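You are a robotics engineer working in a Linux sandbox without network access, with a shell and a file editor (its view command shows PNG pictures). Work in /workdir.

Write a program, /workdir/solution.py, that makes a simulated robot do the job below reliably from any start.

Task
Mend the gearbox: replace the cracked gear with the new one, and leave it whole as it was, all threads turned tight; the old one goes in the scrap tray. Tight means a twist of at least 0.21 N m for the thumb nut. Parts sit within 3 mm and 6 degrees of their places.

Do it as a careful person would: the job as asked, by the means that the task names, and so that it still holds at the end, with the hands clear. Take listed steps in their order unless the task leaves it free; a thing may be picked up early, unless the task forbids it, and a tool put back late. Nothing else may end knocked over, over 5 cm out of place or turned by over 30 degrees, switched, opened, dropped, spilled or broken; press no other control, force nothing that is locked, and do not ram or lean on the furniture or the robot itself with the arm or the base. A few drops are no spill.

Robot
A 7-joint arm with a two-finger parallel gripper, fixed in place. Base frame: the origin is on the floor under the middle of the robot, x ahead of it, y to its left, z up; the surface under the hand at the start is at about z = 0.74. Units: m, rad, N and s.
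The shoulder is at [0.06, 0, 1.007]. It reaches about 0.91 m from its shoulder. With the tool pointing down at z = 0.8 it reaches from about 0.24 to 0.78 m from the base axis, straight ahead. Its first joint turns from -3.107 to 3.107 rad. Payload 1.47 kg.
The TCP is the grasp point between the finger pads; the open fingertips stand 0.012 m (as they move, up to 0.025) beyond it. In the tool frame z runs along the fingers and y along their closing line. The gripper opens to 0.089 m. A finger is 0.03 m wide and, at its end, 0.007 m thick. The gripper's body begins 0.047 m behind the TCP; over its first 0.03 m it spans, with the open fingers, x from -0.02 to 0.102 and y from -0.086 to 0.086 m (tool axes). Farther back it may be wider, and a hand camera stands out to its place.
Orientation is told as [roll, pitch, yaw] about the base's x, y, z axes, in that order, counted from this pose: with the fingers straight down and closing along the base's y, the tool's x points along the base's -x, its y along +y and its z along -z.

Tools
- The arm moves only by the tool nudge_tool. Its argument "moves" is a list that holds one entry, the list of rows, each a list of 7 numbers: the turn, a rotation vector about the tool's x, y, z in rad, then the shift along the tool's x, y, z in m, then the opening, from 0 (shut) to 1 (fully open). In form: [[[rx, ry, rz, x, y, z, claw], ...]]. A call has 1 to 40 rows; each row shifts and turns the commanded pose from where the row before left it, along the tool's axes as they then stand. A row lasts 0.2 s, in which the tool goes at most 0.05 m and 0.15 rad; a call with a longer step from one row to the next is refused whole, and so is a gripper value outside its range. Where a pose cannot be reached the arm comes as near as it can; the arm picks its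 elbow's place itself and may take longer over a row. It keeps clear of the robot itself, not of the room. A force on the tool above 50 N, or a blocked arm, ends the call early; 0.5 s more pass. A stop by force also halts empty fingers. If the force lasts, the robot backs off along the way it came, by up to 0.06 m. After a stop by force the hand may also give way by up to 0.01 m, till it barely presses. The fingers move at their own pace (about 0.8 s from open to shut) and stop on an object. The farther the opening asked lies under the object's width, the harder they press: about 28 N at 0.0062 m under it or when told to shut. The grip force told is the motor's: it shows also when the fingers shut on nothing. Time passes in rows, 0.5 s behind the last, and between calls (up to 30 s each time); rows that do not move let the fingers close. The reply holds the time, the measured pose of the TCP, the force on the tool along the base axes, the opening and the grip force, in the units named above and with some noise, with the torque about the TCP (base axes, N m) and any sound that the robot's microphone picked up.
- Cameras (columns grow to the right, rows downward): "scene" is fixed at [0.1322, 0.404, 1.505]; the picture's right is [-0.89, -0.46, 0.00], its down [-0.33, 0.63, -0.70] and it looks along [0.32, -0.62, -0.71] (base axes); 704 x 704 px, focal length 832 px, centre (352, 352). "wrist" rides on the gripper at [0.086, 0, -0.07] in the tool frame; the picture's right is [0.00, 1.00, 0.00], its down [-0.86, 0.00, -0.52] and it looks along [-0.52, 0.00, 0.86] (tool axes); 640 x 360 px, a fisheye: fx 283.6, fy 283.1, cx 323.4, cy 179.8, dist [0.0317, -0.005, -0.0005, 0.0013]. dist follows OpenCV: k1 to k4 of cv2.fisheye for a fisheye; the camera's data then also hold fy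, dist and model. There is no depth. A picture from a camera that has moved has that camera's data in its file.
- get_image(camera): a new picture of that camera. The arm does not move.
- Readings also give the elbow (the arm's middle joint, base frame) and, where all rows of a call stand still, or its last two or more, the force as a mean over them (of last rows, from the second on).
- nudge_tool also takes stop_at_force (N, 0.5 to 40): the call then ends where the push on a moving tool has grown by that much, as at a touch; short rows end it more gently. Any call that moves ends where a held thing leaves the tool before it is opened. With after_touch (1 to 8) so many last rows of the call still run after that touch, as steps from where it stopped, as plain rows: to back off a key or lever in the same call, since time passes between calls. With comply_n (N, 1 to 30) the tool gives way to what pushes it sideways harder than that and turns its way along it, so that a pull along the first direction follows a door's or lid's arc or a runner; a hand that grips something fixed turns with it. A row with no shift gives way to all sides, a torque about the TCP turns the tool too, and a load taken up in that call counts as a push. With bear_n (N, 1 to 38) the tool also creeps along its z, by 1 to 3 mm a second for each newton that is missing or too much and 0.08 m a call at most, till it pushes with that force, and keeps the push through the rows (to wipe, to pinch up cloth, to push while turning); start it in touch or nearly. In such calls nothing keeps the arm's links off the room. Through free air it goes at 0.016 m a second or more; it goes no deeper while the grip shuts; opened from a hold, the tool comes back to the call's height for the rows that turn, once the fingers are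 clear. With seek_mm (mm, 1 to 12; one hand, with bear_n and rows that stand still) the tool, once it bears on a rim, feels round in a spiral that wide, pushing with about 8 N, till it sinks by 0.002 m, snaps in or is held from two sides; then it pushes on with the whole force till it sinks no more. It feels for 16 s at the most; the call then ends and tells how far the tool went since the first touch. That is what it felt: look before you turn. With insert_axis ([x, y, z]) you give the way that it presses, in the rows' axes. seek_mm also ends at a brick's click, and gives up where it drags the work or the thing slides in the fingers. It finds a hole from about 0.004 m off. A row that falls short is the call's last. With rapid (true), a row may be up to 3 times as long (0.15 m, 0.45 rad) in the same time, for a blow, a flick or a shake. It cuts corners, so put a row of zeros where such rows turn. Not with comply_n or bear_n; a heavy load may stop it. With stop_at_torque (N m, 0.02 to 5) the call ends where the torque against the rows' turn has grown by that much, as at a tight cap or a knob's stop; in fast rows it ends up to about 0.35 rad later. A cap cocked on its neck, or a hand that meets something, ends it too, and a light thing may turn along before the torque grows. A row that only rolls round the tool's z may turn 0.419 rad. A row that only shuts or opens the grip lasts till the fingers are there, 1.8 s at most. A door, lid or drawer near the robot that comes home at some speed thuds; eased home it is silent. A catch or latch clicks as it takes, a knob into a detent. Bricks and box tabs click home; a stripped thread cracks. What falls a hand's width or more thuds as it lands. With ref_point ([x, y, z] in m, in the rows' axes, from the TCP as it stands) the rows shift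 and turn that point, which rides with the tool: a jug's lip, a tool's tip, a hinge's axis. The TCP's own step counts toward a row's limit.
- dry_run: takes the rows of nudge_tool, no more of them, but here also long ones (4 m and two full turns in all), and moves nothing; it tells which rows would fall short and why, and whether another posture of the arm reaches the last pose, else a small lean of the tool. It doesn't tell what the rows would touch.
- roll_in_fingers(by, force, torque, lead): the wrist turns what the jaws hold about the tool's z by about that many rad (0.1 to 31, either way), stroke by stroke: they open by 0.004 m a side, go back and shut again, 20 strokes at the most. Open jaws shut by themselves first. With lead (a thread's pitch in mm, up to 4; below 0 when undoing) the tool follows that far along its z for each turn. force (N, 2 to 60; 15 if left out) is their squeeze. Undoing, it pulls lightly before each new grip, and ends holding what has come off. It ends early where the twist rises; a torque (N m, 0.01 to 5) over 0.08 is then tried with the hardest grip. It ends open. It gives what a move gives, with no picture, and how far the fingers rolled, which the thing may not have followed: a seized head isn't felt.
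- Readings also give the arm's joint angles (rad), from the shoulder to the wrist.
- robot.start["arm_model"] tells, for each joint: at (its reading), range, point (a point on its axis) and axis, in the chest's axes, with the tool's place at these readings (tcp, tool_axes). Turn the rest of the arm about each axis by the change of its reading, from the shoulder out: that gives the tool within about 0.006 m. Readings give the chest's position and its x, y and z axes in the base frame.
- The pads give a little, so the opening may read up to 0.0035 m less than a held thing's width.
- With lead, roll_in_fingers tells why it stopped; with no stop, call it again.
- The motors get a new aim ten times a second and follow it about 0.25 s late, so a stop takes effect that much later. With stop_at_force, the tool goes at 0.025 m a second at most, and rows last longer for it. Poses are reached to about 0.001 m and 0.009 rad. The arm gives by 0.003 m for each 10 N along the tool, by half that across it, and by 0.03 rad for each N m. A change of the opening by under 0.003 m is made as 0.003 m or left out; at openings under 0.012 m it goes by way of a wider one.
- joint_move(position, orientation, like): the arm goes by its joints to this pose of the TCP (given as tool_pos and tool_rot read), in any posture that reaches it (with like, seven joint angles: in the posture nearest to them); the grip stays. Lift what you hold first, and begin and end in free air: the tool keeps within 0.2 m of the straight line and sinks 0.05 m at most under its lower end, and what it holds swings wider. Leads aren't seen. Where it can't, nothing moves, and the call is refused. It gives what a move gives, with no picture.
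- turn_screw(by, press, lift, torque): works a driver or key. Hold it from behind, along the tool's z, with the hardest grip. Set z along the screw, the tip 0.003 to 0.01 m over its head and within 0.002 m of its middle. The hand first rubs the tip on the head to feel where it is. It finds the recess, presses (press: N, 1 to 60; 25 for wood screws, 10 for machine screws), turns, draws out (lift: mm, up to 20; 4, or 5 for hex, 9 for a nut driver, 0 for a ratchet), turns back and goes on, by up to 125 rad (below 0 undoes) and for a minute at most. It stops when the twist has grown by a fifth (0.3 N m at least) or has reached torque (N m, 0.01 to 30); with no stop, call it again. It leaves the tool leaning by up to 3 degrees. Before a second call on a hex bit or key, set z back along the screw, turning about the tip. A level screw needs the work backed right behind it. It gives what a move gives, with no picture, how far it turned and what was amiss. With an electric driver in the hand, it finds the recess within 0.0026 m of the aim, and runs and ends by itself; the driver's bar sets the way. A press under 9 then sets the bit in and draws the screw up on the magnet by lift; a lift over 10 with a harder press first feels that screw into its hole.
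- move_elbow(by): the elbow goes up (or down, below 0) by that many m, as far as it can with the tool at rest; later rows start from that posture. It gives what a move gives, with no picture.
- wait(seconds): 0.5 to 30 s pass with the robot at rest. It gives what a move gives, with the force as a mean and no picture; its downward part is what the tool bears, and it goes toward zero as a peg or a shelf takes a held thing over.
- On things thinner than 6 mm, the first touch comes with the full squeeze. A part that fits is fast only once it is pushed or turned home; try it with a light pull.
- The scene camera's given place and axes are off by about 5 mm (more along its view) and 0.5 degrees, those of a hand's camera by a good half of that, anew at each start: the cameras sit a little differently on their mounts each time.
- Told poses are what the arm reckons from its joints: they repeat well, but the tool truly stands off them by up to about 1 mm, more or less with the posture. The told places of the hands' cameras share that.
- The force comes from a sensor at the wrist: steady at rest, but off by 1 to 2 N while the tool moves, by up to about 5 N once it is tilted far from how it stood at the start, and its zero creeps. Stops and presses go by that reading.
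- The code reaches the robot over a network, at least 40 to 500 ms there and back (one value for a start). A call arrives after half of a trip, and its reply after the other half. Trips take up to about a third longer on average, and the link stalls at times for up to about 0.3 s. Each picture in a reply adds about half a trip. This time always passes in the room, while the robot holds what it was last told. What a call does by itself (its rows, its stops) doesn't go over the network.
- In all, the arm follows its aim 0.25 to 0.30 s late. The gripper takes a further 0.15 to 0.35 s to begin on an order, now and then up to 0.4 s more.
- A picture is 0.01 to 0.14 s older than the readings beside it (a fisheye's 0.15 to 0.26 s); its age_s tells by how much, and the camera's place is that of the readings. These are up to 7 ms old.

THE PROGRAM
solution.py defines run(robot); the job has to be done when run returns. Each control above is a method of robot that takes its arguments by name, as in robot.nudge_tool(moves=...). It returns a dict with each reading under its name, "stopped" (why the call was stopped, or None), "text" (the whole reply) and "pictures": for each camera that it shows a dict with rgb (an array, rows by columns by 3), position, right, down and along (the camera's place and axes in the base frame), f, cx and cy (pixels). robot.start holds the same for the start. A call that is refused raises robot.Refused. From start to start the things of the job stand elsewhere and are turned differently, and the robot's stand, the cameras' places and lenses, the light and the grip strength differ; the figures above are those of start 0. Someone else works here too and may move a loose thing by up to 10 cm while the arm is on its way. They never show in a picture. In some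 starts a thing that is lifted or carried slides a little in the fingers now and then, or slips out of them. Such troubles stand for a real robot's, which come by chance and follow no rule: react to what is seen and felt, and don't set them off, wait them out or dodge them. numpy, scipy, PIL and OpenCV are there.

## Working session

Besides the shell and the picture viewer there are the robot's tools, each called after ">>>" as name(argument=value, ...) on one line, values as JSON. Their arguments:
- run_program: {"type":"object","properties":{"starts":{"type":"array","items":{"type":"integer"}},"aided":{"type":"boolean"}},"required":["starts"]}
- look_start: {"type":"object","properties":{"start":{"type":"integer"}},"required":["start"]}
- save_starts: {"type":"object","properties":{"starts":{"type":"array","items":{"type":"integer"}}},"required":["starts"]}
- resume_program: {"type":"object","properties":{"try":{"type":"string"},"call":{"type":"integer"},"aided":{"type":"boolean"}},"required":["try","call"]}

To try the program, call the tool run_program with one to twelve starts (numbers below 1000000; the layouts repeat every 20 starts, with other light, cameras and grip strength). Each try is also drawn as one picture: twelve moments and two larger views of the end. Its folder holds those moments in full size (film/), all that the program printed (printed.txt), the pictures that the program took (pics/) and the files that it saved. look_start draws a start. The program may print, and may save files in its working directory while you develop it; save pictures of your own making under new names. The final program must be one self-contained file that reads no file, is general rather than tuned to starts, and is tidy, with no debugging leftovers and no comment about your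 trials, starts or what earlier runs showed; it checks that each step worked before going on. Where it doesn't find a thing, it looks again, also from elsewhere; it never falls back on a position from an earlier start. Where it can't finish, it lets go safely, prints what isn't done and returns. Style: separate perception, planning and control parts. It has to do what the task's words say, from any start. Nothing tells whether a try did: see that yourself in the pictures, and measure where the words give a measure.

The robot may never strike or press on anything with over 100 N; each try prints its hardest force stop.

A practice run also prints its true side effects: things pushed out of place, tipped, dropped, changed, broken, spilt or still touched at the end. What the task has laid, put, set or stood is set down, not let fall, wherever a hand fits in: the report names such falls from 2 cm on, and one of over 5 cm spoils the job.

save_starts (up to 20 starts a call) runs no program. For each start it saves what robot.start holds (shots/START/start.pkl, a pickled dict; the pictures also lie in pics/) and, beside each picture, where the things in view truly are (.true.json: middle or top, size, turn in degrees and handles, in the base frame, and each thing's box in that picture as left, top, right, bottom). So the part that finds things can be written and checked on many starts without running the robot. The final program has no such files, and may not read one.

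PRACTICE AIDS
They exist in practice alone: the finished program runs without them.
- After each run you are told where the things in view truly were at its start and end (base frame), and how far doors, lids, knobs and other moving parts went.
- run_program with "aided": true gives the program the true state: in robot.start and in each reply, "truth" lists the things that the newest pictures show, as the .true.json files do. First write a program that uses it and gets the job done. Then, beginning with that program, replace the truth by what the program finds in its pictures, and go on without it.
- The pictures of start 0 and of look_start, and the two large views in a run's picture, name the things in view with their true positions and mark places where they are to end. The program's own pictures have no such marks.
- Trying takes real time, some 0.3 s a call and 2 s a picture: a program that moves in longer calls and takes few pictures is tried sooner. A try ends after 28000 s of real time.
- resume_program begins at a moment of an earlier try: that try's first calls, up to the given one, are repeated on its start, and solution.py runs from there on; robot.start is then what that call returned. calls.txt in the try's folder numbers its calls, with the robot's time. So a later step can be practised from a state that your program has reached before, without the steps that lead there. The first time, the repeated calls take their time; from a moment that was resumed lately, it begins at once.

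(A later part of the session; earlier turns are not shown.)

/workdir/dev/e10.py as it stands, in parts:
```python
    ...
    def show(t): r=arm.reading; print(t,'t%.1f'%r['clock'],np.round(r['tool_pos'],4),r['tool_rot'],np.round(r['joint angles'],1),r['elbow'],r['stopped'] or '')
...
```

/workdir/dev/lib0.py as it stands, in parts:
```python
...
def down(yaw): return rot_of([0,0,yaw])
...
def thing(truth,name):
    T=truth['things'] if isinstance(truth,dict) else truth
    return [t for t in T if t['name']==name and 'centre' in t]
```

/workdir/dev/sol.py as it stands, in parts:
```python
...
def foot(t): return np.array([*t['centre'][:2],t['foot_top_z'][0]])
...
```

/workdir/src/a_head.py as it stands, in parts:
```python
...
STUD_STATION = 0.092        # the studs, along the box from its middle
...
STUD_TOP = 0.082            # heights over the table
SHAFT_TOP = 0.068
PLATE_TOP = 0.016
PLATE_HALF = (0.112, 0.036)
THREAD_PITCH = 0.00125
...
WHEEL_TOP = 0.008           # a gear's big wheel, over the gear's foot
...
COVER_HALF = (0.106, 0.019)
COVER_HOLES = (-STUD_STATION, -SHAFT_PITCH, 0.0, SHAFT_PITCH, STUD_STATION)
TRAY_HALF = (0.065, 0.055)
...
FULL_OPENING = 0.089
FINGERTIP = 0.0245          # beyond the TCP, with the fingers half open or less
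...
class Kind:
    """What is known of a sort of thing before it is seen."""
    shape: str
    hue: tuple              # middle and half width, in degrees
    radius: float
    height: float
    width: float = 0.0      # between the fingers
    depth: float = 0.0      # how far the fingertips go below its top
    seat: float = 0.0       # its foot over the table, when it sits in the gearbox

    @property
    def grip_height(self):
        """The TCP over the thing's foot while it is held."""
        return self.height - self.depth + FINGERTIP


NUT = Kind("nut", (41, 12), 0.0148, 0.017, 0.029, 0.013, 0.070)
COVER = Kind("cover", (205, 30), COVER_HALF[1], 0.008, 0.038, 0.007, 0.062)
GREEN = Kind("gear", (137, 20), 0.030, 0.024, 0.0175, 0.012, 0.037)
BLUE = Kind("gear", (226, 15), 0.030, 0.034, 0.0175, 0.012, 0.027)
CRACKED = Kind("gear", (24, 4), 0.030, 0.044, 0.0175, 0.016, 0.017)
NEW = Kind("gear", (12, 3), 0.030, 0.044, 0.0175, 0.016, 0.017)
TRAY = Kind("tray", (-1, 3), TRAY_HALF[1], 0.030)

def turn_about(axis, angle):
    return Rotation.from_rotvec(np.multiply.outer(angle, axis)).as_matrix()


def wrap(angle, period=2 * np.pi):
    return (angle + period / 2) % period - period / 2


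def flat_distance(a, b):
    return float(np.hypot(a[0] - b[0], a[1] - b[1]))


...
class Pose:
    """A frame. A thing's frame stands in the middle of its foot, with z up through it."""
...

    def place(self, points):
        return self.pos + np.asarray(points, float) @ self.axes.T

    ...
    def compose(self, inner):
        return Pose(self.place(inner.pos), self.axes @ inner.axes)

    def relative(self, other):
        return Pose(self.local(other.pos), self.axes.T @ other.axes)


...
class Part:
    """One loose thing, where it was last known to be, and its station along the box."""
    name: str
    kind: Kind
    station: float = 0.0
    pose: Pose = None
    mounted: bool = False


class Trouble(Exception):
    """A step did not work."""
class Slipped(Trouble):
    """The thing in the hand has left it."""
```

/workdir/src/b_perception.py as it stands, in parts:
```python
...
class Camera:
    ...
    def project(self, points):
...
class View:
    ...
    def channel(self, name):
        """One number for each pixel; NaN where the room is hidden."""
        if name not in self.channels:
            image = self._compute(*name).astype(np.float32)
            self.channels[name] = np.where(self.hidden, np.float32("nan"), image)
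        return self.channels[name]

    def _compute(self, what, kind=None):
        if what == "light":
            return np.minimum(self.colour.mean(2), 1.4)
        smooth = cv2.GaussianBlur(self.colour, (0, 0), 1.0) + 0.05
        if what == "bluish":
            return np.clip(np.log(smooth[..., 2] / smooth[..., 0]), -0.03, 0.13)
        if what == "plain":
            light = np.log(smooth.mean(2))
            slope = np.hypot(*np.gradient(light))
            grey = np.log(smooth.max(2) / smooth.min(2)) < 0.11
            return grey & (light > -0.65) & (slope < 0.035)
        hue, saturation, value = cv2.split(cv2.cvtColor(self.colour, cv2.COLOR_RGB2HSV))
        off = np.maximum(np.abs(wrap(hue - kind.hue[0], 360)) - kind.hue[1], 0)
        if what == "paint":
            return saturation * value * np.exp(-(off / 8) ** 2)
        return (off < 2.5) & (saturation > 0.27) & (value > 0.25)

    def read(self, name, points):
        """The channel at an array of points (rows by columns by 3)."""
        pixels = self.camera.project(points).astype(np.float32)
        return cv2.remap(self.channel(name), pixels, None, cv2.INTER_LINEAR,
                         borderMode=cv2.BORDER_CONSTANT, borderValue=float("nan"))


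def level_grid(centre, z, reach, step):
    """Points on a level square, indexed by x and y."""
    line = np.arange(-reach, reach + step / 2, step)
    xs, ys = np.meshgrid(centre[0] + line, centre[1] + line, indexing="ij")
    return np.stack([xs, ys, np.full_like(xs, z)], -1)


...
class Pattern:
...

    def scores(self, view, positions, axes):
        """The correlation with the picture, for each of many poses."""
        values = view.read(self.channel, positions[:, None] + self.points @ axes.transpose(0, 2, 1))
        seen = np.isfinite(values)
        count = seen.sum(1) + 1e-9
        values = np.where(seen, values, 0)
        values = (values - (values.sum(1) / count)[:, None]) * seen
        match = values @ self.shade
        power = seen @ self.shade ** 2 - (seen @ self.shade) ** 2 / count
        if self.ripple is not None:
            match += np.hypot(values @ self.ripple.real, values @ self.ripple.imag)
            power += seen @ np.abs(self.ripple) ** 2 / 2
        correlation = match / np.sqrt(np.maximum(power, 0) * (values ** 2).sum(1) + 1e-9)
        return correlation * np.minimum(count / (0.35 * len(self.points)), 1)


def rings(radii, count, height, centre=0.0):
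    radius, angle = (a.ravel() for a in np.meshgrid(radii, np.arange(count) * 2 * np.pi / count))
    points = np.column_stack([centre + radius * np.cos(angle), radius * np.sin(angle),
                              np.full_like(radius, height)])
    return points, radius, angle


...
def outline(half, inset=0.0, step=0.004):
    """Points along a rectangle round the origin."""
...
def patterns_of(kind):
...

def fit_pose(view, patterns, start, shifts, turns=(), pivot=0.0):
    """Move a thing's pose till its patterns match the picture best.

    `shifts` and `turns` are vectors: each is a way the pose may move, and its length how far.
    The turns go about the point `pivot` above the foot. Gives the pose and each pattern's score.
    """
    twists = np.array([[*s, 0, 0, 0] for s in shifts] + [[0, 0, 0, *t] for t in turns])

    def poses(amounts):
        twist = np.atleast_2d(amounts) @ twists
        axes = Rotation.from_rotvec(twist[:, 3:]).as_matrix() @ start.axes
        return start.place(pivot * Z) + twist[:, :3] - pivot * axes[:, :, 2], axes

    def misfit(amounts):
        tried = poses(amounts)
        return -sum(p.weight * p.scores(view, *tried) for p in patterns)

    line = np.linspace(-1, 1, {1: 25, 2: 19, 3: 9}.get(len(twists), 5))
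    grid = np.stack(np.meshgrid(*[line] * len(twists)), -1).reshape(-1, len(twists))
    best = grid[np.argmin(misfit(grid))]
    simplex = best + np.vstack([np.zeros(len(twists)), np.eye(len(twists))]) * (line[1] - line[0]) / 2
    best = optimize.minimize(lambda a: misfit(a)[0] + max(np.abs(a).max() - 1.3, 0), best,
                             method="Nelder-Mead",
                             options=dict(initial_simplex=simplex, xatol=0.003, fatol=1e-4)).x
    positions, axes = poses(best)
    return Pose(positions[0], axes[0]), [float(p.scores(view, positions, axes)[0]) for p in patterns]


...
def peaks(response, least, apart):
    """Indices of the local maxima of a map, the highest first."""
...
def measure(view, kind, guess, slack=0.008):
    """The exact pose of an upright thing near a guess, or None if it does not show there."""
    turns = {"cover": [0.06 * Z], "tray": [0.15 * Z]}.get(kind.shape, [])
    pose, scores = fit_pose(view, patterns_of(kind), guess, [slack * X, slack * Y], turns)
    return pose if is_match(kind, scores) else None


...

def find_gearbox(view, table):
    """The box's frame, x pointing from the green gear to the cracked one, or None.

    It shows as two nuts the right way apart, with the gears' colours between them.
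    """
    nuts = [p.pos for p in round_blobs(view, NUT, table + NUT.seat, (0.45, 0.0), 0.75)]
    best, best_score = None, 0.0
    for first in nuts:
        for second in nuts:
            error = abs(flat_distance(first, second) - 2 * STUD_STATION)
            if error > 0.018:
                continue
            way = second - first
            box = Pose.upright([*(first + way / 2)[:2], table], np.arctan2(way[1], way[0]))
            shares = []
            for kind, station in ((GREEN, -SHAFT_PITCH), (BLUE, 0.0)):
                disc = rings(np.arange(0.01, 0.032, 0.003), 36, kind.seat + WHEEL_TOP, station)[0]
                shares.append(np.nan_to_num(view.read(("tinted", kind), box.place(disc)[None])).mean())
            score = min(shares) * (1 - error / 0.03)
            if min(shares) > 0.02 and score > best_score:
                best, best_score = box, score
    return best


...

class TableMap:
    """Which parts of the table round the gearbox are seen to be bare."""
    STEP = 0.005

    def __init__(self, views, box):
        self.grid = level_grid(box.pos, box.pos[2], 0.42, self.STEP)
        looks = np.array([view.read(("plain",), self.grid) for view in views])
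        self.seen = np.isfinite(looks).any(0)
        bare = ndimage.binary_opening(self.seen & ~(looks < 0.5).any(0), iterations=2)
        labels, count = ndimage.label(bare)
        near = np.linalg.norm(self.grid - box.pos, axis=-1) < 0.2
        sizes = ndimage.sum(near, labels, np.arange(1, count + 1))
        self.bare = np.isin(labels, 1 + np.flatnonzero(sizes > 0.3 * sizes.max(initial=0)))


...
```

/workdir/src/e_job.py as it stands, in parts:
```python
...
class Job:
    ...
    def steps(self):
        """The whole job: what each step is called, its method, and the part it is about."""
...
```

View /tmp/p.png

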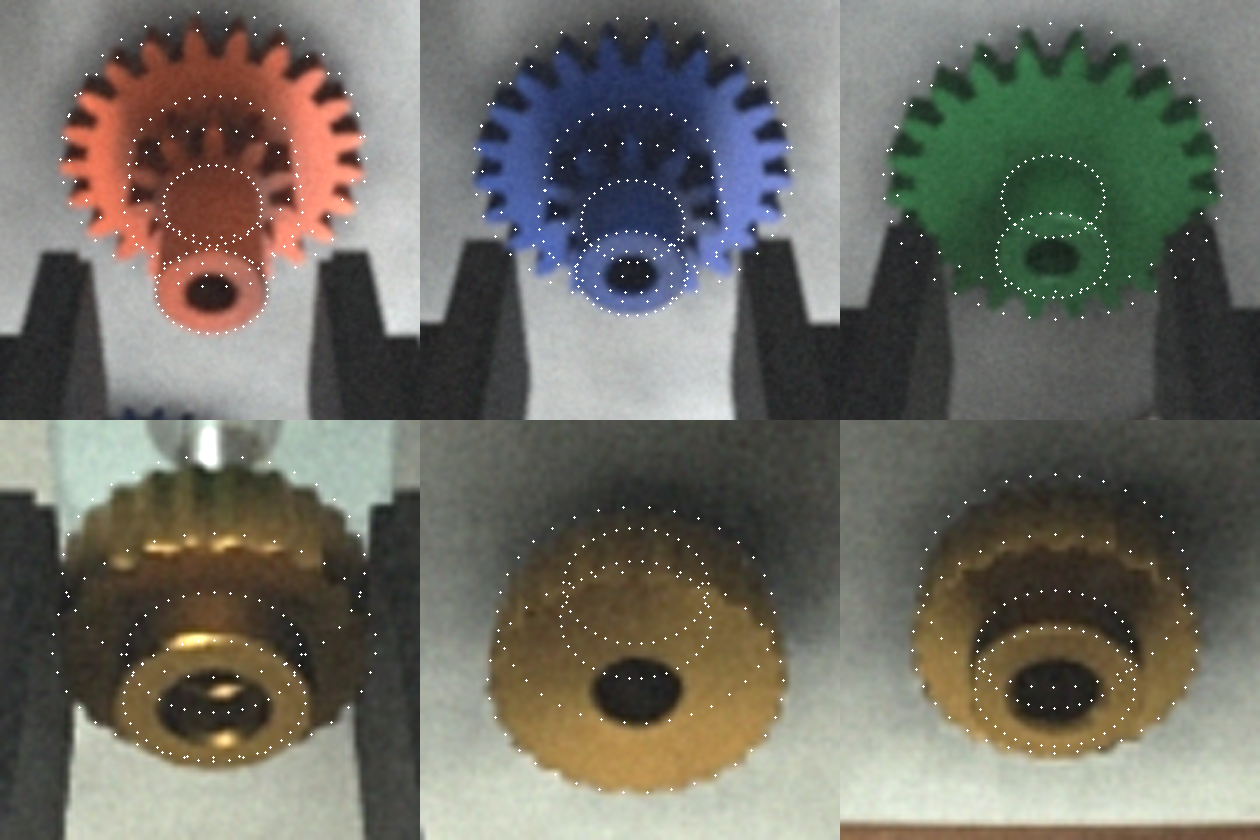

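```bash
cd /workdir && mkdir -p bak && cp -r src bak/src_v1 && python - <<'EOF'
def sub(f,a,b):
    s=open(f).read(); assert s.count(a)==1,(f,a,s.count(a)); open(f,'w').write(s.replace(a,b))
f='src/a_head.py'
sub(f,'''    seat: float = 0.0       # its foot over the table, when it sits in the gearbox

''','''    seat: float = 0.0       # its foot over the table, when it sits in the gearbox
    discs: tuple = ()       # a round thing's body: radius, from and to height; the widest first

    @property
    def middle(self):
        """The height of the middle of its widest part."""
        return sum(self.discs[0][1:]) / 2 if self.discs else self.height / 2

    @property
    def post(self):
        """The top of the shaft or studs that it goes on, over the table."""
        return SHAFT_TOP if self.shape == "gear" else STUD_TOP

''')
sub(f,'''NUT = Kind("nut", (41, 12), 0.0148, 0.017, 0.029, 0.013, 0.070)
COVER = Kind("cover", (205, 30), COVER_HALF[1], 0.008, 0.038, 0.007, 0.062)
GREEN = Kind("gear", (137, 20), 0.030, 0.024, 0.0175, 0.012, 0.037)
BLUE = Kind("gear", (226, 15), 0.030, 0.034, 0.0175, 0.012, 0.027)
CRACKED = Kind("gear", (24, 4), 0.030, 0.044, 0.0175, 0.016, 0.017)
NEW = Kind("gear", (12, 3), 0.030, 0.044, 0.0175, 0.016, 0.017)
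TRAY''','''def gear_kind(hue, height, depth, seat, pinion=True):
    discs = [(0.028, 0.0, WHEEL_TOP), (0.009, WHEEL_TOP, height)] + [(0.015, WHEEL_TOP, 0.02)] * pinion
    return Kind("gear", hue, 0.030, height, 0.0175, depth, seat, tuple(discs))


GREEN = gear_kind((137, 20), 0.024, 0.012, 0.037, pinion=False)
BLUE = gear_kind((226, 15), 0.034, 0.012, 0.027)
CRACKED = gear_kind((24, 4), 0.044, 0.016, 0.017)
NEW = gear_kind((12, 3), 0.044, 0.016, 0.017)
NUT = Kind("nut", (41, 12), 0.0148, 0.017, 0.029, 0.013, 0.070, ((0.0146, 0.006, 0.017), (0.0085, 0.0, 0.006)))
COVER = Kind("cover", (205, 30), COVER_HALF[1], 0.008, 0.038, 0.007, 0.062)
TRAY''')
sub(f,'''    def place(self, points):''','''    @property
    def tilt(self):
        return float(np.arccos(np.clip(self.axes[2, 2], -1, 1)))

    def place(self, points):''')
sub(f,'''    pose: Pose = None
    mounted: bool = False
''','''    pose: Pose = None
    mounted: bool = False
    astray: bool = False    # it may have fallen or been knocked, and has to be found anew
''')

f='src/b_perception.py'
sub(f,'''        off = np.maximum(np.abs(wrap(hue - kind.hue[0], 360)) - kind.hue[1], 0)
        if what == "paint":
            return saturation * value * np.exp(-(off / 8) ** 2)
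        return (off < 2.5) & (saturation > 0.27) & (value > 0.25)
''','''        off = np.maximum(np.abs(wrap(hue - kind.hue[0], 360)) - kind.hue[1], 0)
        glare = (kind is NUT) & (np.abs(hue - 56) < 16) & (saturation > 0.12) & (value > 1.3)
        if what == "paint":
            return np.maximum(saturation * value * np.exp(-(off / 8) ** 2), 0.5 * glare)
        tinted = glare | (off < 2.5) & (saturation > 0.27) & (value > 0.25)
        if what == "patch":
            return np.where(~tinted & (value < 0.45), np.nan, tinted)
        return tinted
''')
sub(f,'''    def scores(self, view, positions, axes):
        """The correlation with the picture, for each of many poses."""
''','''    def scores(self, views, positions, axes):
        """The mean correlation with the pictures, for each of many poses."""
        return np.mean([self._correlations(view, positions, axes) for view in views], 0)

    def _correlations(self, view, positions, axes):
''')
sub(f,'''def fit_pose(view, patterns, start, shifts, turns=(), pivot=0.0):
    """Move a thing's pose till its patterns match the picture best.

    `shifts` and `turns` are vectors: each is a way the pose may move, and its length how far.
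    The turns go about the point `pivot` above the foot. Gives the pose and each pattern's score.
    """''','''def minimum_near(function, start, step):
    simplex = start + np.vstack([np.zeros(len(start)), np.eye(len(start))]) * step
    return optimize.minimize(function, start, method="Nelder-Mead",
                             options=dict(initial_simplex=simplex, xatol=step / 20, fatol=2e-4))


def fit_pose(views, patterns, start, shifts, turns=()):
    """Move a thing's pose till its patterns match the pictures best.

    `shifts` and `turns` are vectors: each is a way the pose may move, and its length how far.
    Gives the pose and each pattern's score.
    """''')
sub(f,'''        axes = Rotation.from_rotvec(twist[:, 3:]).as_matrix() @ start.axes
        return start.place(pivot * Z) + twist[:, :3] - pivot * axes[:, :, 2], axes
''','''        return start.pos + twist[:, :3], Rotation.from_rotvec(twist[:, 3:]).as_matrix() @ start.axes
''')
sub(f,'''p.scores(view, *tried)''','''p.scores(views, *tried)''')
sub(f,'''    line = np.linspace(-1, 1, {1: 25, 2: 19, 3: 9}.get(len(twists), 5))''','''    line = np.linspace(-1, 1, {1: 41, 2: 19, 3: 9}[len(twists)])''')
sub(f,'''    simplex = best + np.vstack([np.zeros(len(twists)), np.eye(len(twists))]) * (line[1] - line[0]) / 2
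    best = optimize.minimize(lambda a: misfit(a)[0] + max(np.abs(a).max() - 1.3, 0), best,
                             method="Nelder-Mead",
                             options=dict(initial_simplex=simplex, xatol=0.003, fatol=1e-4)).x
''','''    best = minimum_near(lambda a: misfit(a)[0] + max(np.abs(a).max() - 1.3, 0), best, (line[1] - line[0]) / 2).x
''')
sub(f,'''float(p.scores(view, positions, axes)[0])''','''float(p.scores(views, positions, axes)[0])''')
sub(f,'''    pose, scores = fit_pose(view, patterns_of(kind), guess, [slack * X, slack * Y], turns)
''','''    slack = 0.022 if kind is TRAY else slack
    pose, scores = fit_pose([view], patterns_of(kind), guess, [slack * X, slack * Y], turns)
''')
sub(f,'''def find_gearbox(view, table):''','''def rise_over_seat(views, kind, seat):
    """How high over its seat a thing hangs on its shaft or studs, or None if it is not on them."""
    half = (kind.post - kind.seat) / 2
    pose, scores = fit_pose(views, patterns_of(kind)[:1], Pose(seat.pos + half * Z, seat.axes), [(half + 0.006) * Z])
    rise = pose.pos[2] - seat.pos[2]
    return rise if scores[0] > (0.4 if kind is COVER else 0.55) and -0.004 < rise < 2 * half - 0.002 else None


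def shift_in_hand(view, kind, in_hand):
    """How far along the tool's x a held thing shows from where it should, or None if it does not show."""
    patterns = patterns_of(kind)[{"gear": slice(2), "nut": slice(1), "cover": slice(2, 5)}[kind.shape]]
    pose, scores = fit_pose([view], patterns, view.tool.compose(in_hand), [0.006 * view.tool.axes[:, 0]])
    return view.tool.local(pose.pos)[0] - in_hand.pos[0] if np.mean(scores) > 0.45 else None


def find_gearbox(view, table):''')
sub(f,'''class TableMap:''','''# ---------------------------------------------------------------- things that lie anyhow

def rims_of(kind):
    """A thing's body as convex pieces, each given by points along its rims."""
    if kind.discs:
        return np.array([np.vstack([rings([radius], 20, z)[0] for z in ends]) for radius, *ends in kind.discs])
    cuts = np.linspace(-COVER_HALF[0], COVER_HALF[0], 7)
    return np.array([[(x, side * COVER_HALF[1], z) for x in ends for side in (1, -1) for z in (0, kind.height)]
                     for ends in zip(cuts, cuts[1:])])


class Outline:
    """Compares a round thing's outline with the patch of its colour near a place in some pictures."""

    def __init__(self, views, kind, place, table):
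        self.kind, self.place, self.table, self.rims = kind, place, table, rims_of(kind)
        self.windows = []
        for view in views:
            camera = view.camera
            half = int(1.1 * camera.focal[0] * (kind.radius + kind.height) / np.linalg.norm(place - camera.pose.pos))
            corner = np.round(camera.project(place)) - half
            patch = cv2.warpAffine(view.channel(("patch", kind)), np.c_[np.eye(2), -corner], (2 * half, 2 * half),
                                   flags=cv2.INTER_NEAREST, borderValue=float("nan"))
            self.windows.append((camera, corner, np.isfinite(patch), np.nan_to_num(patch)))

    def overlap(self, pose):
        points, shared, joint = pose.place(self.rims), 0.0, 1.0
        for camera, corner, seen, patch in self.windows:
            drawn = np.zeros(patch.shape, np.uint8)
            for piece in np.round(16 * (camera.project(points) - corner)).astype(np.int32):
                cv2.fillConvexPoly(drawn, cv2.convexHull(piece), 1, shift=4)
            inside = patch[drawn > 0].sum()
            shared += inside
            joint += patch.sum() + np.count_nonzero(seen & (drawn > 0)) - inside
        return shared / joint

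    def merit(self, pose):
        """The overlap, a little less for a thing that floats and much less for one in the table."""
        gap = pose.place(self.rims)[..., 2].min() - self.table
        return self.overlap(pose) - 12 * np.clip(gap - 0.001, 0, 0.003) - 30 * max(-gap - 0.001, 0)

    def _pose(self, amounts, axes):
        axes = axes @ Rotation.from_rotvec([*0.3 * amounts[3:], 0]).as_matrix()
        return Pose(self.place + 0.008 * amounts[:3] - self.kind.middle * axes[:, 2], axes)

    def best_pose(self):
        """The pose that fits best, and its merit."""
        ways = [turn_about(Z, heading) @ turn_about(Y, tilt) for tilt in np.linspace(0, np.pi, 7)
                for heading in np.linspace(0, 2 * np.pi, 1 + int(9 * np.sin(tilt)), endpoint=False)]
        rough = [minimum_near(lambda a: -self.merit(self._pose(np.r_[a, 0, 0], axes)), np.zeros(3), 1.0, 30)
                 for axes in ways]
        fits = []
        for index in np.argsort([fit.fun for fit in rough])[:5]:
            amounts = np.r_[rough[index].x, 0, 0]
            for step in (0.6, 0.3):
                amounts = minimum_near(lambda a: -self.merit(self._pose(a, ways[index])), amounts, step, 200).x
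            fits.append(self._pose(amounts, ways[index]))
        best = max(fits, key=self.merit)
        return best, self.merit(best)


def find_fallen(views, kind, centre, reach, table, is_possible):
    """The pose of a round thing that may lie any way up and on top of others, or None."""
    step = 0.004
    grid = np.array([level_grid(centre, table + z, reach, step) for z in np.arange(0.004, 0.12, step)])
    looks = np.array([[view.read(("tinted", kind), level) for level in grid] for view in views])
    seen = np.isfinite(looks).sum(0)
    solid = np.nan_to_num(looks).sum(0) / np.maximum(seen, 1) * (seen >= 2) > 0.8
    size = 0.5 * kind.radius / step
    response = ndimage.gaussian_filter(solid.astype(np.float32), size, mode="constant")
    level, flat = response.argmax(0), response.max(0)
    places = [grid[(level[i], *i)] for i in peaks(flat, 0.08, int(4 * size))]
    fits = [Outline(views, kind, place, table).best_pose() for place in list(filter(is_possible, places))[:3]]
    pose, merit = max(fits, key=lambda fit: fit[1], default=(None, 0.0))
    return pose if merit > 0.45 else None


# ---------------------------------------------------------------- the table, and the cameras

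class TableMap:''')
sub(f,'''def minimum_near(function, start, step):''','''def minimum_near(function, start, step, most=None):''')
sub(f,'''xatol=step / 20, fatol=2e-4))''','''xatol=step / 20, fatol=2e-4, maxfev=most))''')
EOF
cat > src/c_planning.py <<'EOF'

# ======================================================================================
# Planning
# ======================================================================================

SHOULDER = np.array([0.06, 0.0])
REACH = (0.30, 0.70)        # where parts may be laid, from the base's axis
WRIST_LIMIT = 2.75
LEANS = (-0.35, 1.25)       # how far the hand can lean close to the table: camera down, camera up
HEADROOM = 0.098            # whatever travels stays this far over the table
HAND_SWEEP = 0.125          # the radius that the hand's body and camera need to turn all round


def hand_axes(yaw, lean=0.0):
    """The tool's axes. Its back leans towards `yaw`, and the camera is on the other side."""
    return turn_about(Z, yaw) @ turn_about(Y, lean) @ np.diag([-1.0, 1.0, -1.0])


def bearing(pos):
    return float(np.arctan2(pos[1] - SHOULDER[1], pos[0] - SHOULDER[0]))


def wrist_for(pos, yaw):
    """The last joint's angle with the elbow up and the hand at this place and yaw."""
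    return wrap(np.pi + bearing(pos) - yaw)


def yaw_for(pos, wrist):
    return wrap(np.pi + bearing(pos) - wrist)


def turning_cost(pos, yaw, wrist):
    """What it costs to take up a yaw, coming from a wrist angle."""
    wanted = wrist_for(pos, yaw)
    return abs(wanted - wrist) + 1000 * (abs(wanted) > WRIST_LIMIT - 0.2)


def righting_lean(in_hand):
    """The hand's lean at which a thing held in this pose would be upright."""
    return wrap(np.arctan2(in_hand.axes[0, 2], -in_hand.axes[2, 2]) - 1.0) + 1.0


@dataclass(frozen=True)
class Stance:
    """A place and attitude of the hand, and the width of what is between the fingers there."""
    pos: np.ndarray
    yaw: float
    lean: float
    width: float

    @property
    def tool(self):
        return Pose(self.pos, hand_axes(self.yaw, self.lean))


def open_width(width):
    return width + 0.015


def finger_drop(lean):
    """How far the lowest corner of the fingers lies under the TCP."""
    return FINGERTIP * np.cos(lean) + 0.015 * abs(np.sin(lean))


def load_drop(kind, in_hand, lean):
    """How far the lowest point of a held thing, or of the fingers, lies under the TCP."""
    points = in_hand.place(rims_of(kind)) @ hand_axes(0.0, lean).T
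    return max(-points[..., 2].min(), finger_drop(lean))


def hand_slabs(opening):
    """The hand as slabs in the tool frame: from x, to x, half width in y, and front in z."""
    half = opening / 2
    return [(-0.015, 0.015, half + 0.008, FINGERTIP), (-0.015, 0.015, half + 0.016, 0.008),
            (-0.018, 0.018, half + 0.024, -0.012), (-0.02, 0.02, min(half + 0.045, 0.086), -0.027),
            (-0.03, 0.102, 0.086, -0.047), (-0.05, 0.05, 0.05, -0.10)]


def clearance(obstacles, stance):
    """How far the open hand stays from the nearest of some points, each the top of something."""
    x, y, z = stance.tool.local(obstacles).T
    return min(np.max([near - x, x - far, np.abs(y) - half, z - front], 0).min(initial=1.0)
               for near, far, half, front in hand_slabs(open_width(stance.width)))


def top_points(kind, pose):
    """Points along the upper edges of a thing."""
    if kind.discs:
        return pose.place(np.vstack([rings([radius + 0.002], 20, top)[0] for radius, _, top in kind.discs]))
    return pose.place(outline(COVER_HALF if kind is COVER else TRAY_HALF, step=0.008) + kind.height * Z)


def distance_to(kind, pose, points):
    """How far points lie outside a thing's footprint."""
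    local = Pose.upright(pose.pos, pose.yaw).local(points)[..., :2]
    if kind.discs:
        return np.linalg.norm(local, axis=-1) - kind.radius
    return (np.abs(local) - (COVER_HALF if kind is COVER else TRAY_HALF)).max(-1)


def grips_on(kind, pose):
    """Ways to take a thing that lies anyhow: the fingertips' place, yaw, lean and width.

    The fingers come along its axis as usual where they can, or else across its widest disc.
    """
    axis = pose.axes[:, 2]
    if kind is COVER:
        yaws = pose.yaw + np.array([0, np.pi])
    elif np.sin(pose.tilt) < 0.15:
        yaws = np.arange(24) * np.pi / 12
    else:
        yaws = np.arctan2(axis[1], axis[0]) + np.array([0, np.pi])
    for yaw in yaws:
        along = np.arctan2(axis @ turn_about(Z, yaw)[:, 0], axis[2])
        lean = np.clip(along, *LEANS)
        if abs(along - lean) < 0.25:
            yield pose.place((kind.height - kind.depth) * Z), yaw, lean, kind.width
        if kind.discs and pose.tilt > 0.5:
            for lean in (-0.25, 0.0):
                tip = pose.place(kind.middle * Z) + 0.33 * kind.radius * hand_axes(yaw, lean)[:, 2]
                yield tip, yaw, lean, 2 * kind.radius - 0.0007


class Layout:
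    """What stands where on the table, and the choices that follow from that."""

    def __init__(self, box, table_map, parts):
        self.box, self.map, self.parts = box, table_map, parts
        self.table = box.pos[2]
        self.spots = {}
        self.clutter = self._clutter()
        grid, depth = self.map.grid[::2, ::2], self.clutter[::2, ::2]
        flank = (depth > 0) & (depth < 0.125)
        self.strangers = grid[flank] + np.outer(2.2 * depth[flank], Z)

    def _clutter(self):
        """For each cell, how deep it lies within something else that stands on the table.

        Such things are taken to rise steeply from their outline.
        """
        local = self.box.local(self.map.grid)
        known = np.linalg.norm(np.maximum(np.abs(local[..., :2]) - PLATE_HALF, 0), axis=-1) < 0.05
        for part in self.parts:
            if part.pose is not None and not part.mounted:
                known |= distance_to(part.kind, part.pose, self.map.grid) < 0.03
        nearward = local[..., 1] * np.sign(self.box.local(np.zeros(3))[1])
        known |= nearward > np.percentile(nearward[self.map.bare], 99) - 0.015
        return ndimage.distance_transform_edt(self.map.seen & ~self.map.bare & ~known) * self.map.STEP

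    def seat(self, part):
        return self.box.compose(Pose(np.array([part.station, 0.0, part.kind.seat])))

    def is_over_box(self, pos):
        return bool(np.all(np.abs(self.box.local(pos)[:2]) < np.add(PLATE_HALF, 0.02)))

    def could_be_at(self, part, pos):
        """False within the clutter and at the part's twin."""
        cell = np.round((pos[:2] - self.map.grid[0, 0, :2]) / self.map.STEP).astype(int)
        twins = [p for p in self.parts if p is not part and p.kind is part.kind]
        return (self.clutter[tuple(np.clip(cell, 0, len(self.clutter) - 1))] < 0.02
                and all(flat_distance(pos, twin.pose.pos) > 0.015 for twin in twins))

    def obstacles(self, but):
        """The tops of the gearbox and of the loose things, save one."""
        points = [outline(PLATE_HALF, inset, 0.008) + PLATE_TOP * Z for inset in (0.0, 0.015)]
        for station in COVER_HOLES:
            stud = abs(station) == STUD_STATION
            points.append(rings([0.008 if stud else 0.004], 8, STUD_TOP if stud else SHAFT_TOP, station)[0])
        return np.vstack([self.box.place(np.vstack(points))]
                         + [top_points(p.kind, p.pose) for p in self.parts if p is not but])

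    def turning_height(self, place):
        """The TCP's height from which on the hand may face any way over a place."""
        near = np.linalg.norm(self.strangers[:, :2] - place[:2], axis=1) < HAND_SWEEP
        return self.strangers[near, 2].max(initial=0.0) - 0.035

    def _roominess(self, obstacles, stance):
        return 3 * min(clearance(obstacles, stance), 0.010) + min(clearance(self.strangers, stance), 0.02)

    def hand_yaw(self, part, pose, wrist):
        """The hand's yaw for an upright part: roomy first, then with the wrist near an angle."""
        kind, obstacles = part.kind, self.obstacles(part)
        tcp = pose.pos + kind.grip_height * Z
        yaws = pose.yaw + np.array([0, np.pi]) if kind is COVER else self.box.yaw + np.arange(24) * np.pi / 12
        return max(yaws, key=lambda yaw: (self._roominess(obstacles, Stance(tcp, yaw, 0.0, kind.width))
                                          - 0.002 * turning_cost(tcp, yaw, wrist)))

    def box_yaw(self, part, wrist):
        """The yaw at which the fingers close across the box, the nearer way round."""
        return min((self.box.yaw, self.box.yaw + np.pi), key=lambda yaw: turning_cost(self.seat(part).pos, yaw, wrist))

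    def ways_to_seize(self, part, pose):
        """Stances for taking a fallen part, the best first: roomy, and fit to set it upright."""
        obstacles, rated = self.obstacles(part), []
        for tip, yaw, lean, width in grips_on(part.kind, pose):
            tcp = tip - FINGERTIP * hand_axes(yaw, lean)[:, 2]
            tcp[2] = max(tcp[2], self.table + finger_drop(lean) + 0.0012)
            stance = Stance(tcp, yaw, lean, width)
            righting = righting_lean(stance.tool.relative(pose))
            left = abs(righting - np.clip(righting, *LEANS))
            rated.append((self._roominess(obstacles, stance) - 0.01 * left - 0.002 * abs(lean)
                          - 0.0003 * min(turning_cost(tcp, yaw, 0.0), 30), stance))
        return [stance for _, stance in sorted(rated, key=lambda pair: -pair[0])]

    def ways_to_stand(self, part, in_hand, width, wrist):
        """Stances that set a seized part on a bare spot, as upright as the hand can."""
        kind, lean = part.kind, float(np.clip(righting_lean(in_hand), *LEANS))
        obstacles = np.vstack([self.obstacles(part), self.strangers])
        height = self.table + load_drop(kind, in_hand, lean)
        for spot in self.free_spots(part, 3):
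            yaws = self.box.yaw + np.arange(0, 2 * np.pi, np.pi if kind is COVER else np.pi / 6)
            for yaw in sorted(yaws, key=lambda yaw: turning_cost(spot.pos, yaw, wrist * (lean < 0.5))):
                tcp = spot.pos - hand_axes(yaw, lean) @ in_hand.place(kind.middle * Z)
                stance = Stance(np.array([*tcp[:2], height]), yaw, lean, width)
                if abs(wrist_for(tcp, yaw)) < WRIST_LIMIT and clearance(obstacles, stance) > 0.012:
                    yield stance

    def free_spots(self, part, stride=1):
        """Bare, reachable places for a part, the handiest first."""
        grid, kind = self.map.grid, part.kind
        room = ndimage.distance_transform_edt(np.pad(self.map.bare, 1))[1:-1, 1:-1] * self.map.STEP
        for other in self.parts:
            for pose in (other.pose, self.spots.get(other)):
                if other is not part and pose is not None:
                    room = np.minimum(room, distance_to(other.kind, pose, grid))
        if kind is COVER:
            along = self.box.axes[:2, 0] / self.map.STEP
            room = np.min([ndimage.shift(room, along * station, order=0)
                           for station in np.linspace(-0.09, 0.09, 7)], 0)
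        grid, room = grid[::stride, ::stride].reshape(-1, 3), room[::stride, ::stride].ravel()
        radius = np.linalg.norm(grid[:, :2], axis=1)
        cost = (np.linalg.norm(grid - self.seat(part).pos, axis=1)
                + 0.5 * np.maximum(radius - np.linalg.norm(self.box.pos[:2]), 0)
                + 3.0 * np.maximum(kind.radius + 0.04 - room, 0))
        usable = (room > kind.radius + 0.02) & (radius > REACH[0]) & (radius < REACH[1])
        return (Pose(pos, self.box.axes) for pos in grid[usable][np.argsort(cost[usable])])

    def choose_spot(self, part):
        """Reserve a place for a part where the hand has room, also with the gearbox closed."""
        kind = part.kind
        tall = np.vstack([self.strangers] + [top_points(p.kind, self.seat(p)) for p in self.parts
                                             if p.kind in (NUT, COVER)])
        for spot in self.free_spots(part):
            tcp = spot.pos + kind.grip_height * Z
            if any(clearance(tall, Stance(tcp, self.box.yaw + half, 0.0, kind.width)) > 0.008 for half in (0, np.pi)):
                self.spots[part] = spot
                return spot
        raise Trouble(f"there is no room on the table for the {part.name}")

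    def rule_out(self, pose, kind):
        self.map.bare &= distance_to(kind, pose, self.map.grid) > 0

EOF
cat > src/d_control.py <<'EOF'

# ======================================================================================
# Control
# ======================================================================================

class Arm:
    """Moves the hand and watches over what it holds."""
    ROW_SHIFT, ROW_TURN, ROW_ROLL, MOST_ROWS = 0.04, 0.14, 0.4, 36

    def __init__(self, robot):
        self.robot = robot
        self.reading = robot.start if "tool_pos" in robot.start else robot.wait(seconds=0.5)
        self.claw = min(self.opening / FULL_OPENING, 1.0)
        self.lean = 0.0
        self.held_width = None

    # ------------------------------------------------------------ readings

    @property
    def tool(self):
        turn = Rotation.from_euler("xyz", self.reading["tool_rot"]).as_matrix()
        return Pose(np.array(self.reading["tool_pos"], float), turn @ hand_axes(0.0))

    @property
    def yaw(self):
        closing = self.tool.axes[:, 1]
        return float(np.arctan2(-closing[0], closing[1]))

    @property
    def height(self):
        return self.reading["tool_pos"][2]

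    @property
    def opening(self):
        return self.reading["grip_width"]

    @property
    def wrist(self):
        """The last joint's angle as it would be with the elbow up."""
        joint = self.reading["joint angles"][6]
        return joint + wrap(wrist_for(self.tool.pos, self.yaw) - joint)

    @property
    def is_twisted(self):
        """Whether the elbow has wandered off to the side."""
        return abs(self.reading["joint angles"][2]) > 1.0

    @property
    def lift_force(self):
        return self.reading.get("mean force", self.reading["ft_force"])[2]

    # ------------------------------------------------------------ calls

    def _call(self, control, **arguments):
        try:
            self.reading = control(**arguments)
        except self.robot.Refused as refusal:
            raise Trouble(f"the robot refused: {refusal}") from refusal
        stopped = self.reading["stopped"]
        if self.held_width is not None and (self.opening < self.held_width - 0.006 or "left the tool" in (stopped or "")):
            self.held_width = None
            raise Slipped("it slipped out of the fingers")
        return stopped

    def _send(self, rows, rest=0, **options):
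        """Run rows of turn and shift. Gives the reason if the call was stopped."""
        rows = [[*map(float, row), self.claw] for row in list(rows) + [np.zeros(6)] * rest]
        return self._call(self.robot.nudge_tool, moves=[rows], **options)

    def _glide(self, pos, turn, count, rest):
        """Shift, yaw and take up the wanted lean, easing in and out."""
        start, shift = self.tool.axes, pos - self.tool.pos
        leaning = Rotation.from_matrix(start.T @ hand_axes(self.yaw, self.lean)).as_rotvec()
        count = max(count, int(1.3 * (abs(turn) + np.linalg.norm(leaning)) / self.ROW_TURN) + 1)
        even = np.arange(1, count + 1) / count
        rows, axes, done = [], start, 0.0
        for share in even - 0.045 * np.sin(2 * np.pi * even):
            after = turn_about(Z, turn * share) @ start @ turn_about(leaning, share)
            rows.append([*Rotation.from_matrix(axes.T @ after).as_rotvec(), *(axes.T @ shift) * (share - done)])
            axes, done = after, share
        return self._send(rows, rest)

    # ------------------------------------------------------------ through free air

    def turn_to(self, pos, yaw):
        """The turn about the vertical that leads to a yaw at a place, with the wrist in its range."""
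        return self.wrist + wrap(bearing(pos) - bearing(self.tool.pos)) - wrist_for(pos, yaw)

    def move(self, pos, yaw=None, rest=1):
        """Go in a straight line; a large turn is mostly made before setting off."""
        pos = np.array(pos, float)
        count = min(int(1.3 * np.linalg.norm(pos - self.tool.pos) / self.ROW_SHIFT) + 2, self.MOST_ROWS)
        turn = 0.0 if yaw is None else self.turn_to(pos, yaw)
        excess = abs(turn) - count * self.ROW_TURN / 1.3
        if excess > 0.4:
            self.roll(-np.sign(turn) * excess)
            turn = self.turn_to(pos, yaw)
        stopped = self._glide(pos, turn, count, rest)
        if stopped or np.linalg.norm(self.tool.pos - pos) > 0.015:
            raise Trouble(f"the arm did not get to {np.round(pos, 3)}: {stopped or 'out of reach'}")

    def rise_to(self, z):
        if self.height < z - 0.003:
            self.move([*self.tool.pos[:2], z], rest=0)

    def lean_to(self, lean):
        if lean != self.lean:
            self.lean = lean
            self.move(self.tool.pos)

    def swing(self, pos, yaw):
        """Go by the joints into the posture with the elbow up. Only high over the table."""
        self.lean = 0.0
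        self._call(self.robot.joint_move, position=[float(v) for v in pos], orientation=[0.0, 0.0, float(wrap(yaw))],
                   like=[bearing(pos), 0.1, 0.0, 1.9, 0.0, 1.1, float(wrist_for(pos, yaw))])

    def can_take_up(self, stance, over):
        """Whether the arm can go over a stance at a height, lean there and sink into it."""
        upright, leaning = hand_axes(stance.yaw), stance.tool.axes
        above = self.tool.local([*stance.pos[:2], over])
        rows = [[0, 0, -self.turn_to(stance.pos, stance.yaw), *above],
                [*Rotation.from_matrix(upright.T @ leaning).as_rotvec(), 0, 0, 0],
                [0, 0, 0, *leaning[2] * (stance.pos[2] - over)]]
        try:
            reply = self.robot.dry_run(moves=[[[*map(float, row), self.claw] for row in rows]])
        except self.robot.Refused:
            return False
        return not reply.get("would fall short")

    # ------------------------------------------------------------ close to things

    def align(self, target, point=np.zeros(3), yaw=None, within=0.0008):
        """Bring a point of the tool frame exactly over a place, by small steps."""
        for _ in range(5):
            error = (np.asarray(target) - self.tool.place(point)) * [1, 1, 0]
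            turn = 0.0 if yaw is None else wrap(yaw - self.yaw)
            if np.linalg.norm(error) < within and abs(turn) < 0.004:
                return
            count = int(max(np.linalg.norm(error) / self.ROW_SHIFT, abs(turn) / self.ROW_TURN)) + 1
            error = error if np.linalg.norm(error) > 0.003 else 0.55 * error
            self._send([[0, 0, -0.8 * turn / count, *(self.tool.axes.T @ error) / count]] * count, rest=1)

    def slide(self, rise, step=0.004, rest=0, **options):
        """Go straight up or down. Gives the reason if it was stopped."""
        count = min(int(abs(rise) / step) + 1, self.MOST_ROWS)
        return self._send([[0, 0, 0, *(self.tool.axes[2] * rise / count)]] * count, rest, **options)

    def feel_down(self, z, enough, force=4.0, step=0.002):
        """Sink towards `z`; true if something bears. A touch above `enough` is tried once more."""
        for _ in range(5):
            before = self.height
            if not self.slide(z - before, step, stop_at_force=force):
                return False
            if self.height < enough or before - self.height < 0.0007:
                break
        return True

    def draw_up(self, z):
        """Lift what is held to a height, without forcing it. False if it sticks."""
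        return any(not self.slide(z - self.height, 0.005, stop_at_force=10) for _ in range(3))

    def feel_for_hole(self):
        self._send([], rest=3, bear_n=5, seek_mm=5)

    def roll(self, angle, sink=0.0, pace=ROW_ROLL, **options):
        """Turn about the fingers' own axis; positive is the way that tightens a nut."""
        count = min(int(abs(angle) / pace) + 1, self.MOST_ROWS)
        return self._send([[0, 0, angle / count, 0, 0, sink / count]] * count, **options)

    # ------------------------------------------------------------ the fingers

    def set_opening(self, width):
        self.held_width = None
        self.claw = min(width / FULL_OPENING, 1.0)
        self._send([], rest=1)

    def grip(self, width):
        """Shut the fingers on something that should be this wide."""
        self.set_opening(0.0)
        if abs(self.opening - width) > 0.004:
            raise Trouble(f"the fingers shut to {self.opening:.3f} m, not {width:.3f} m")
        self.held_width = self.opening

    def tighten(self, torque):
        """Twist a nut with the hardest grip. True if the twist rose to the torque."""
        self.held_width = None
        self._call(self.robot.roll_in_fingers, by=1.5, force=60, torque=torque, lead=1000 * THREAD_PITCH)
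        self.claw = min(self.opening / FULL_OPENING, 1.0)
        return "rose to the torque" in self.reading["text"]

EOF
```

```text
(no output)
```

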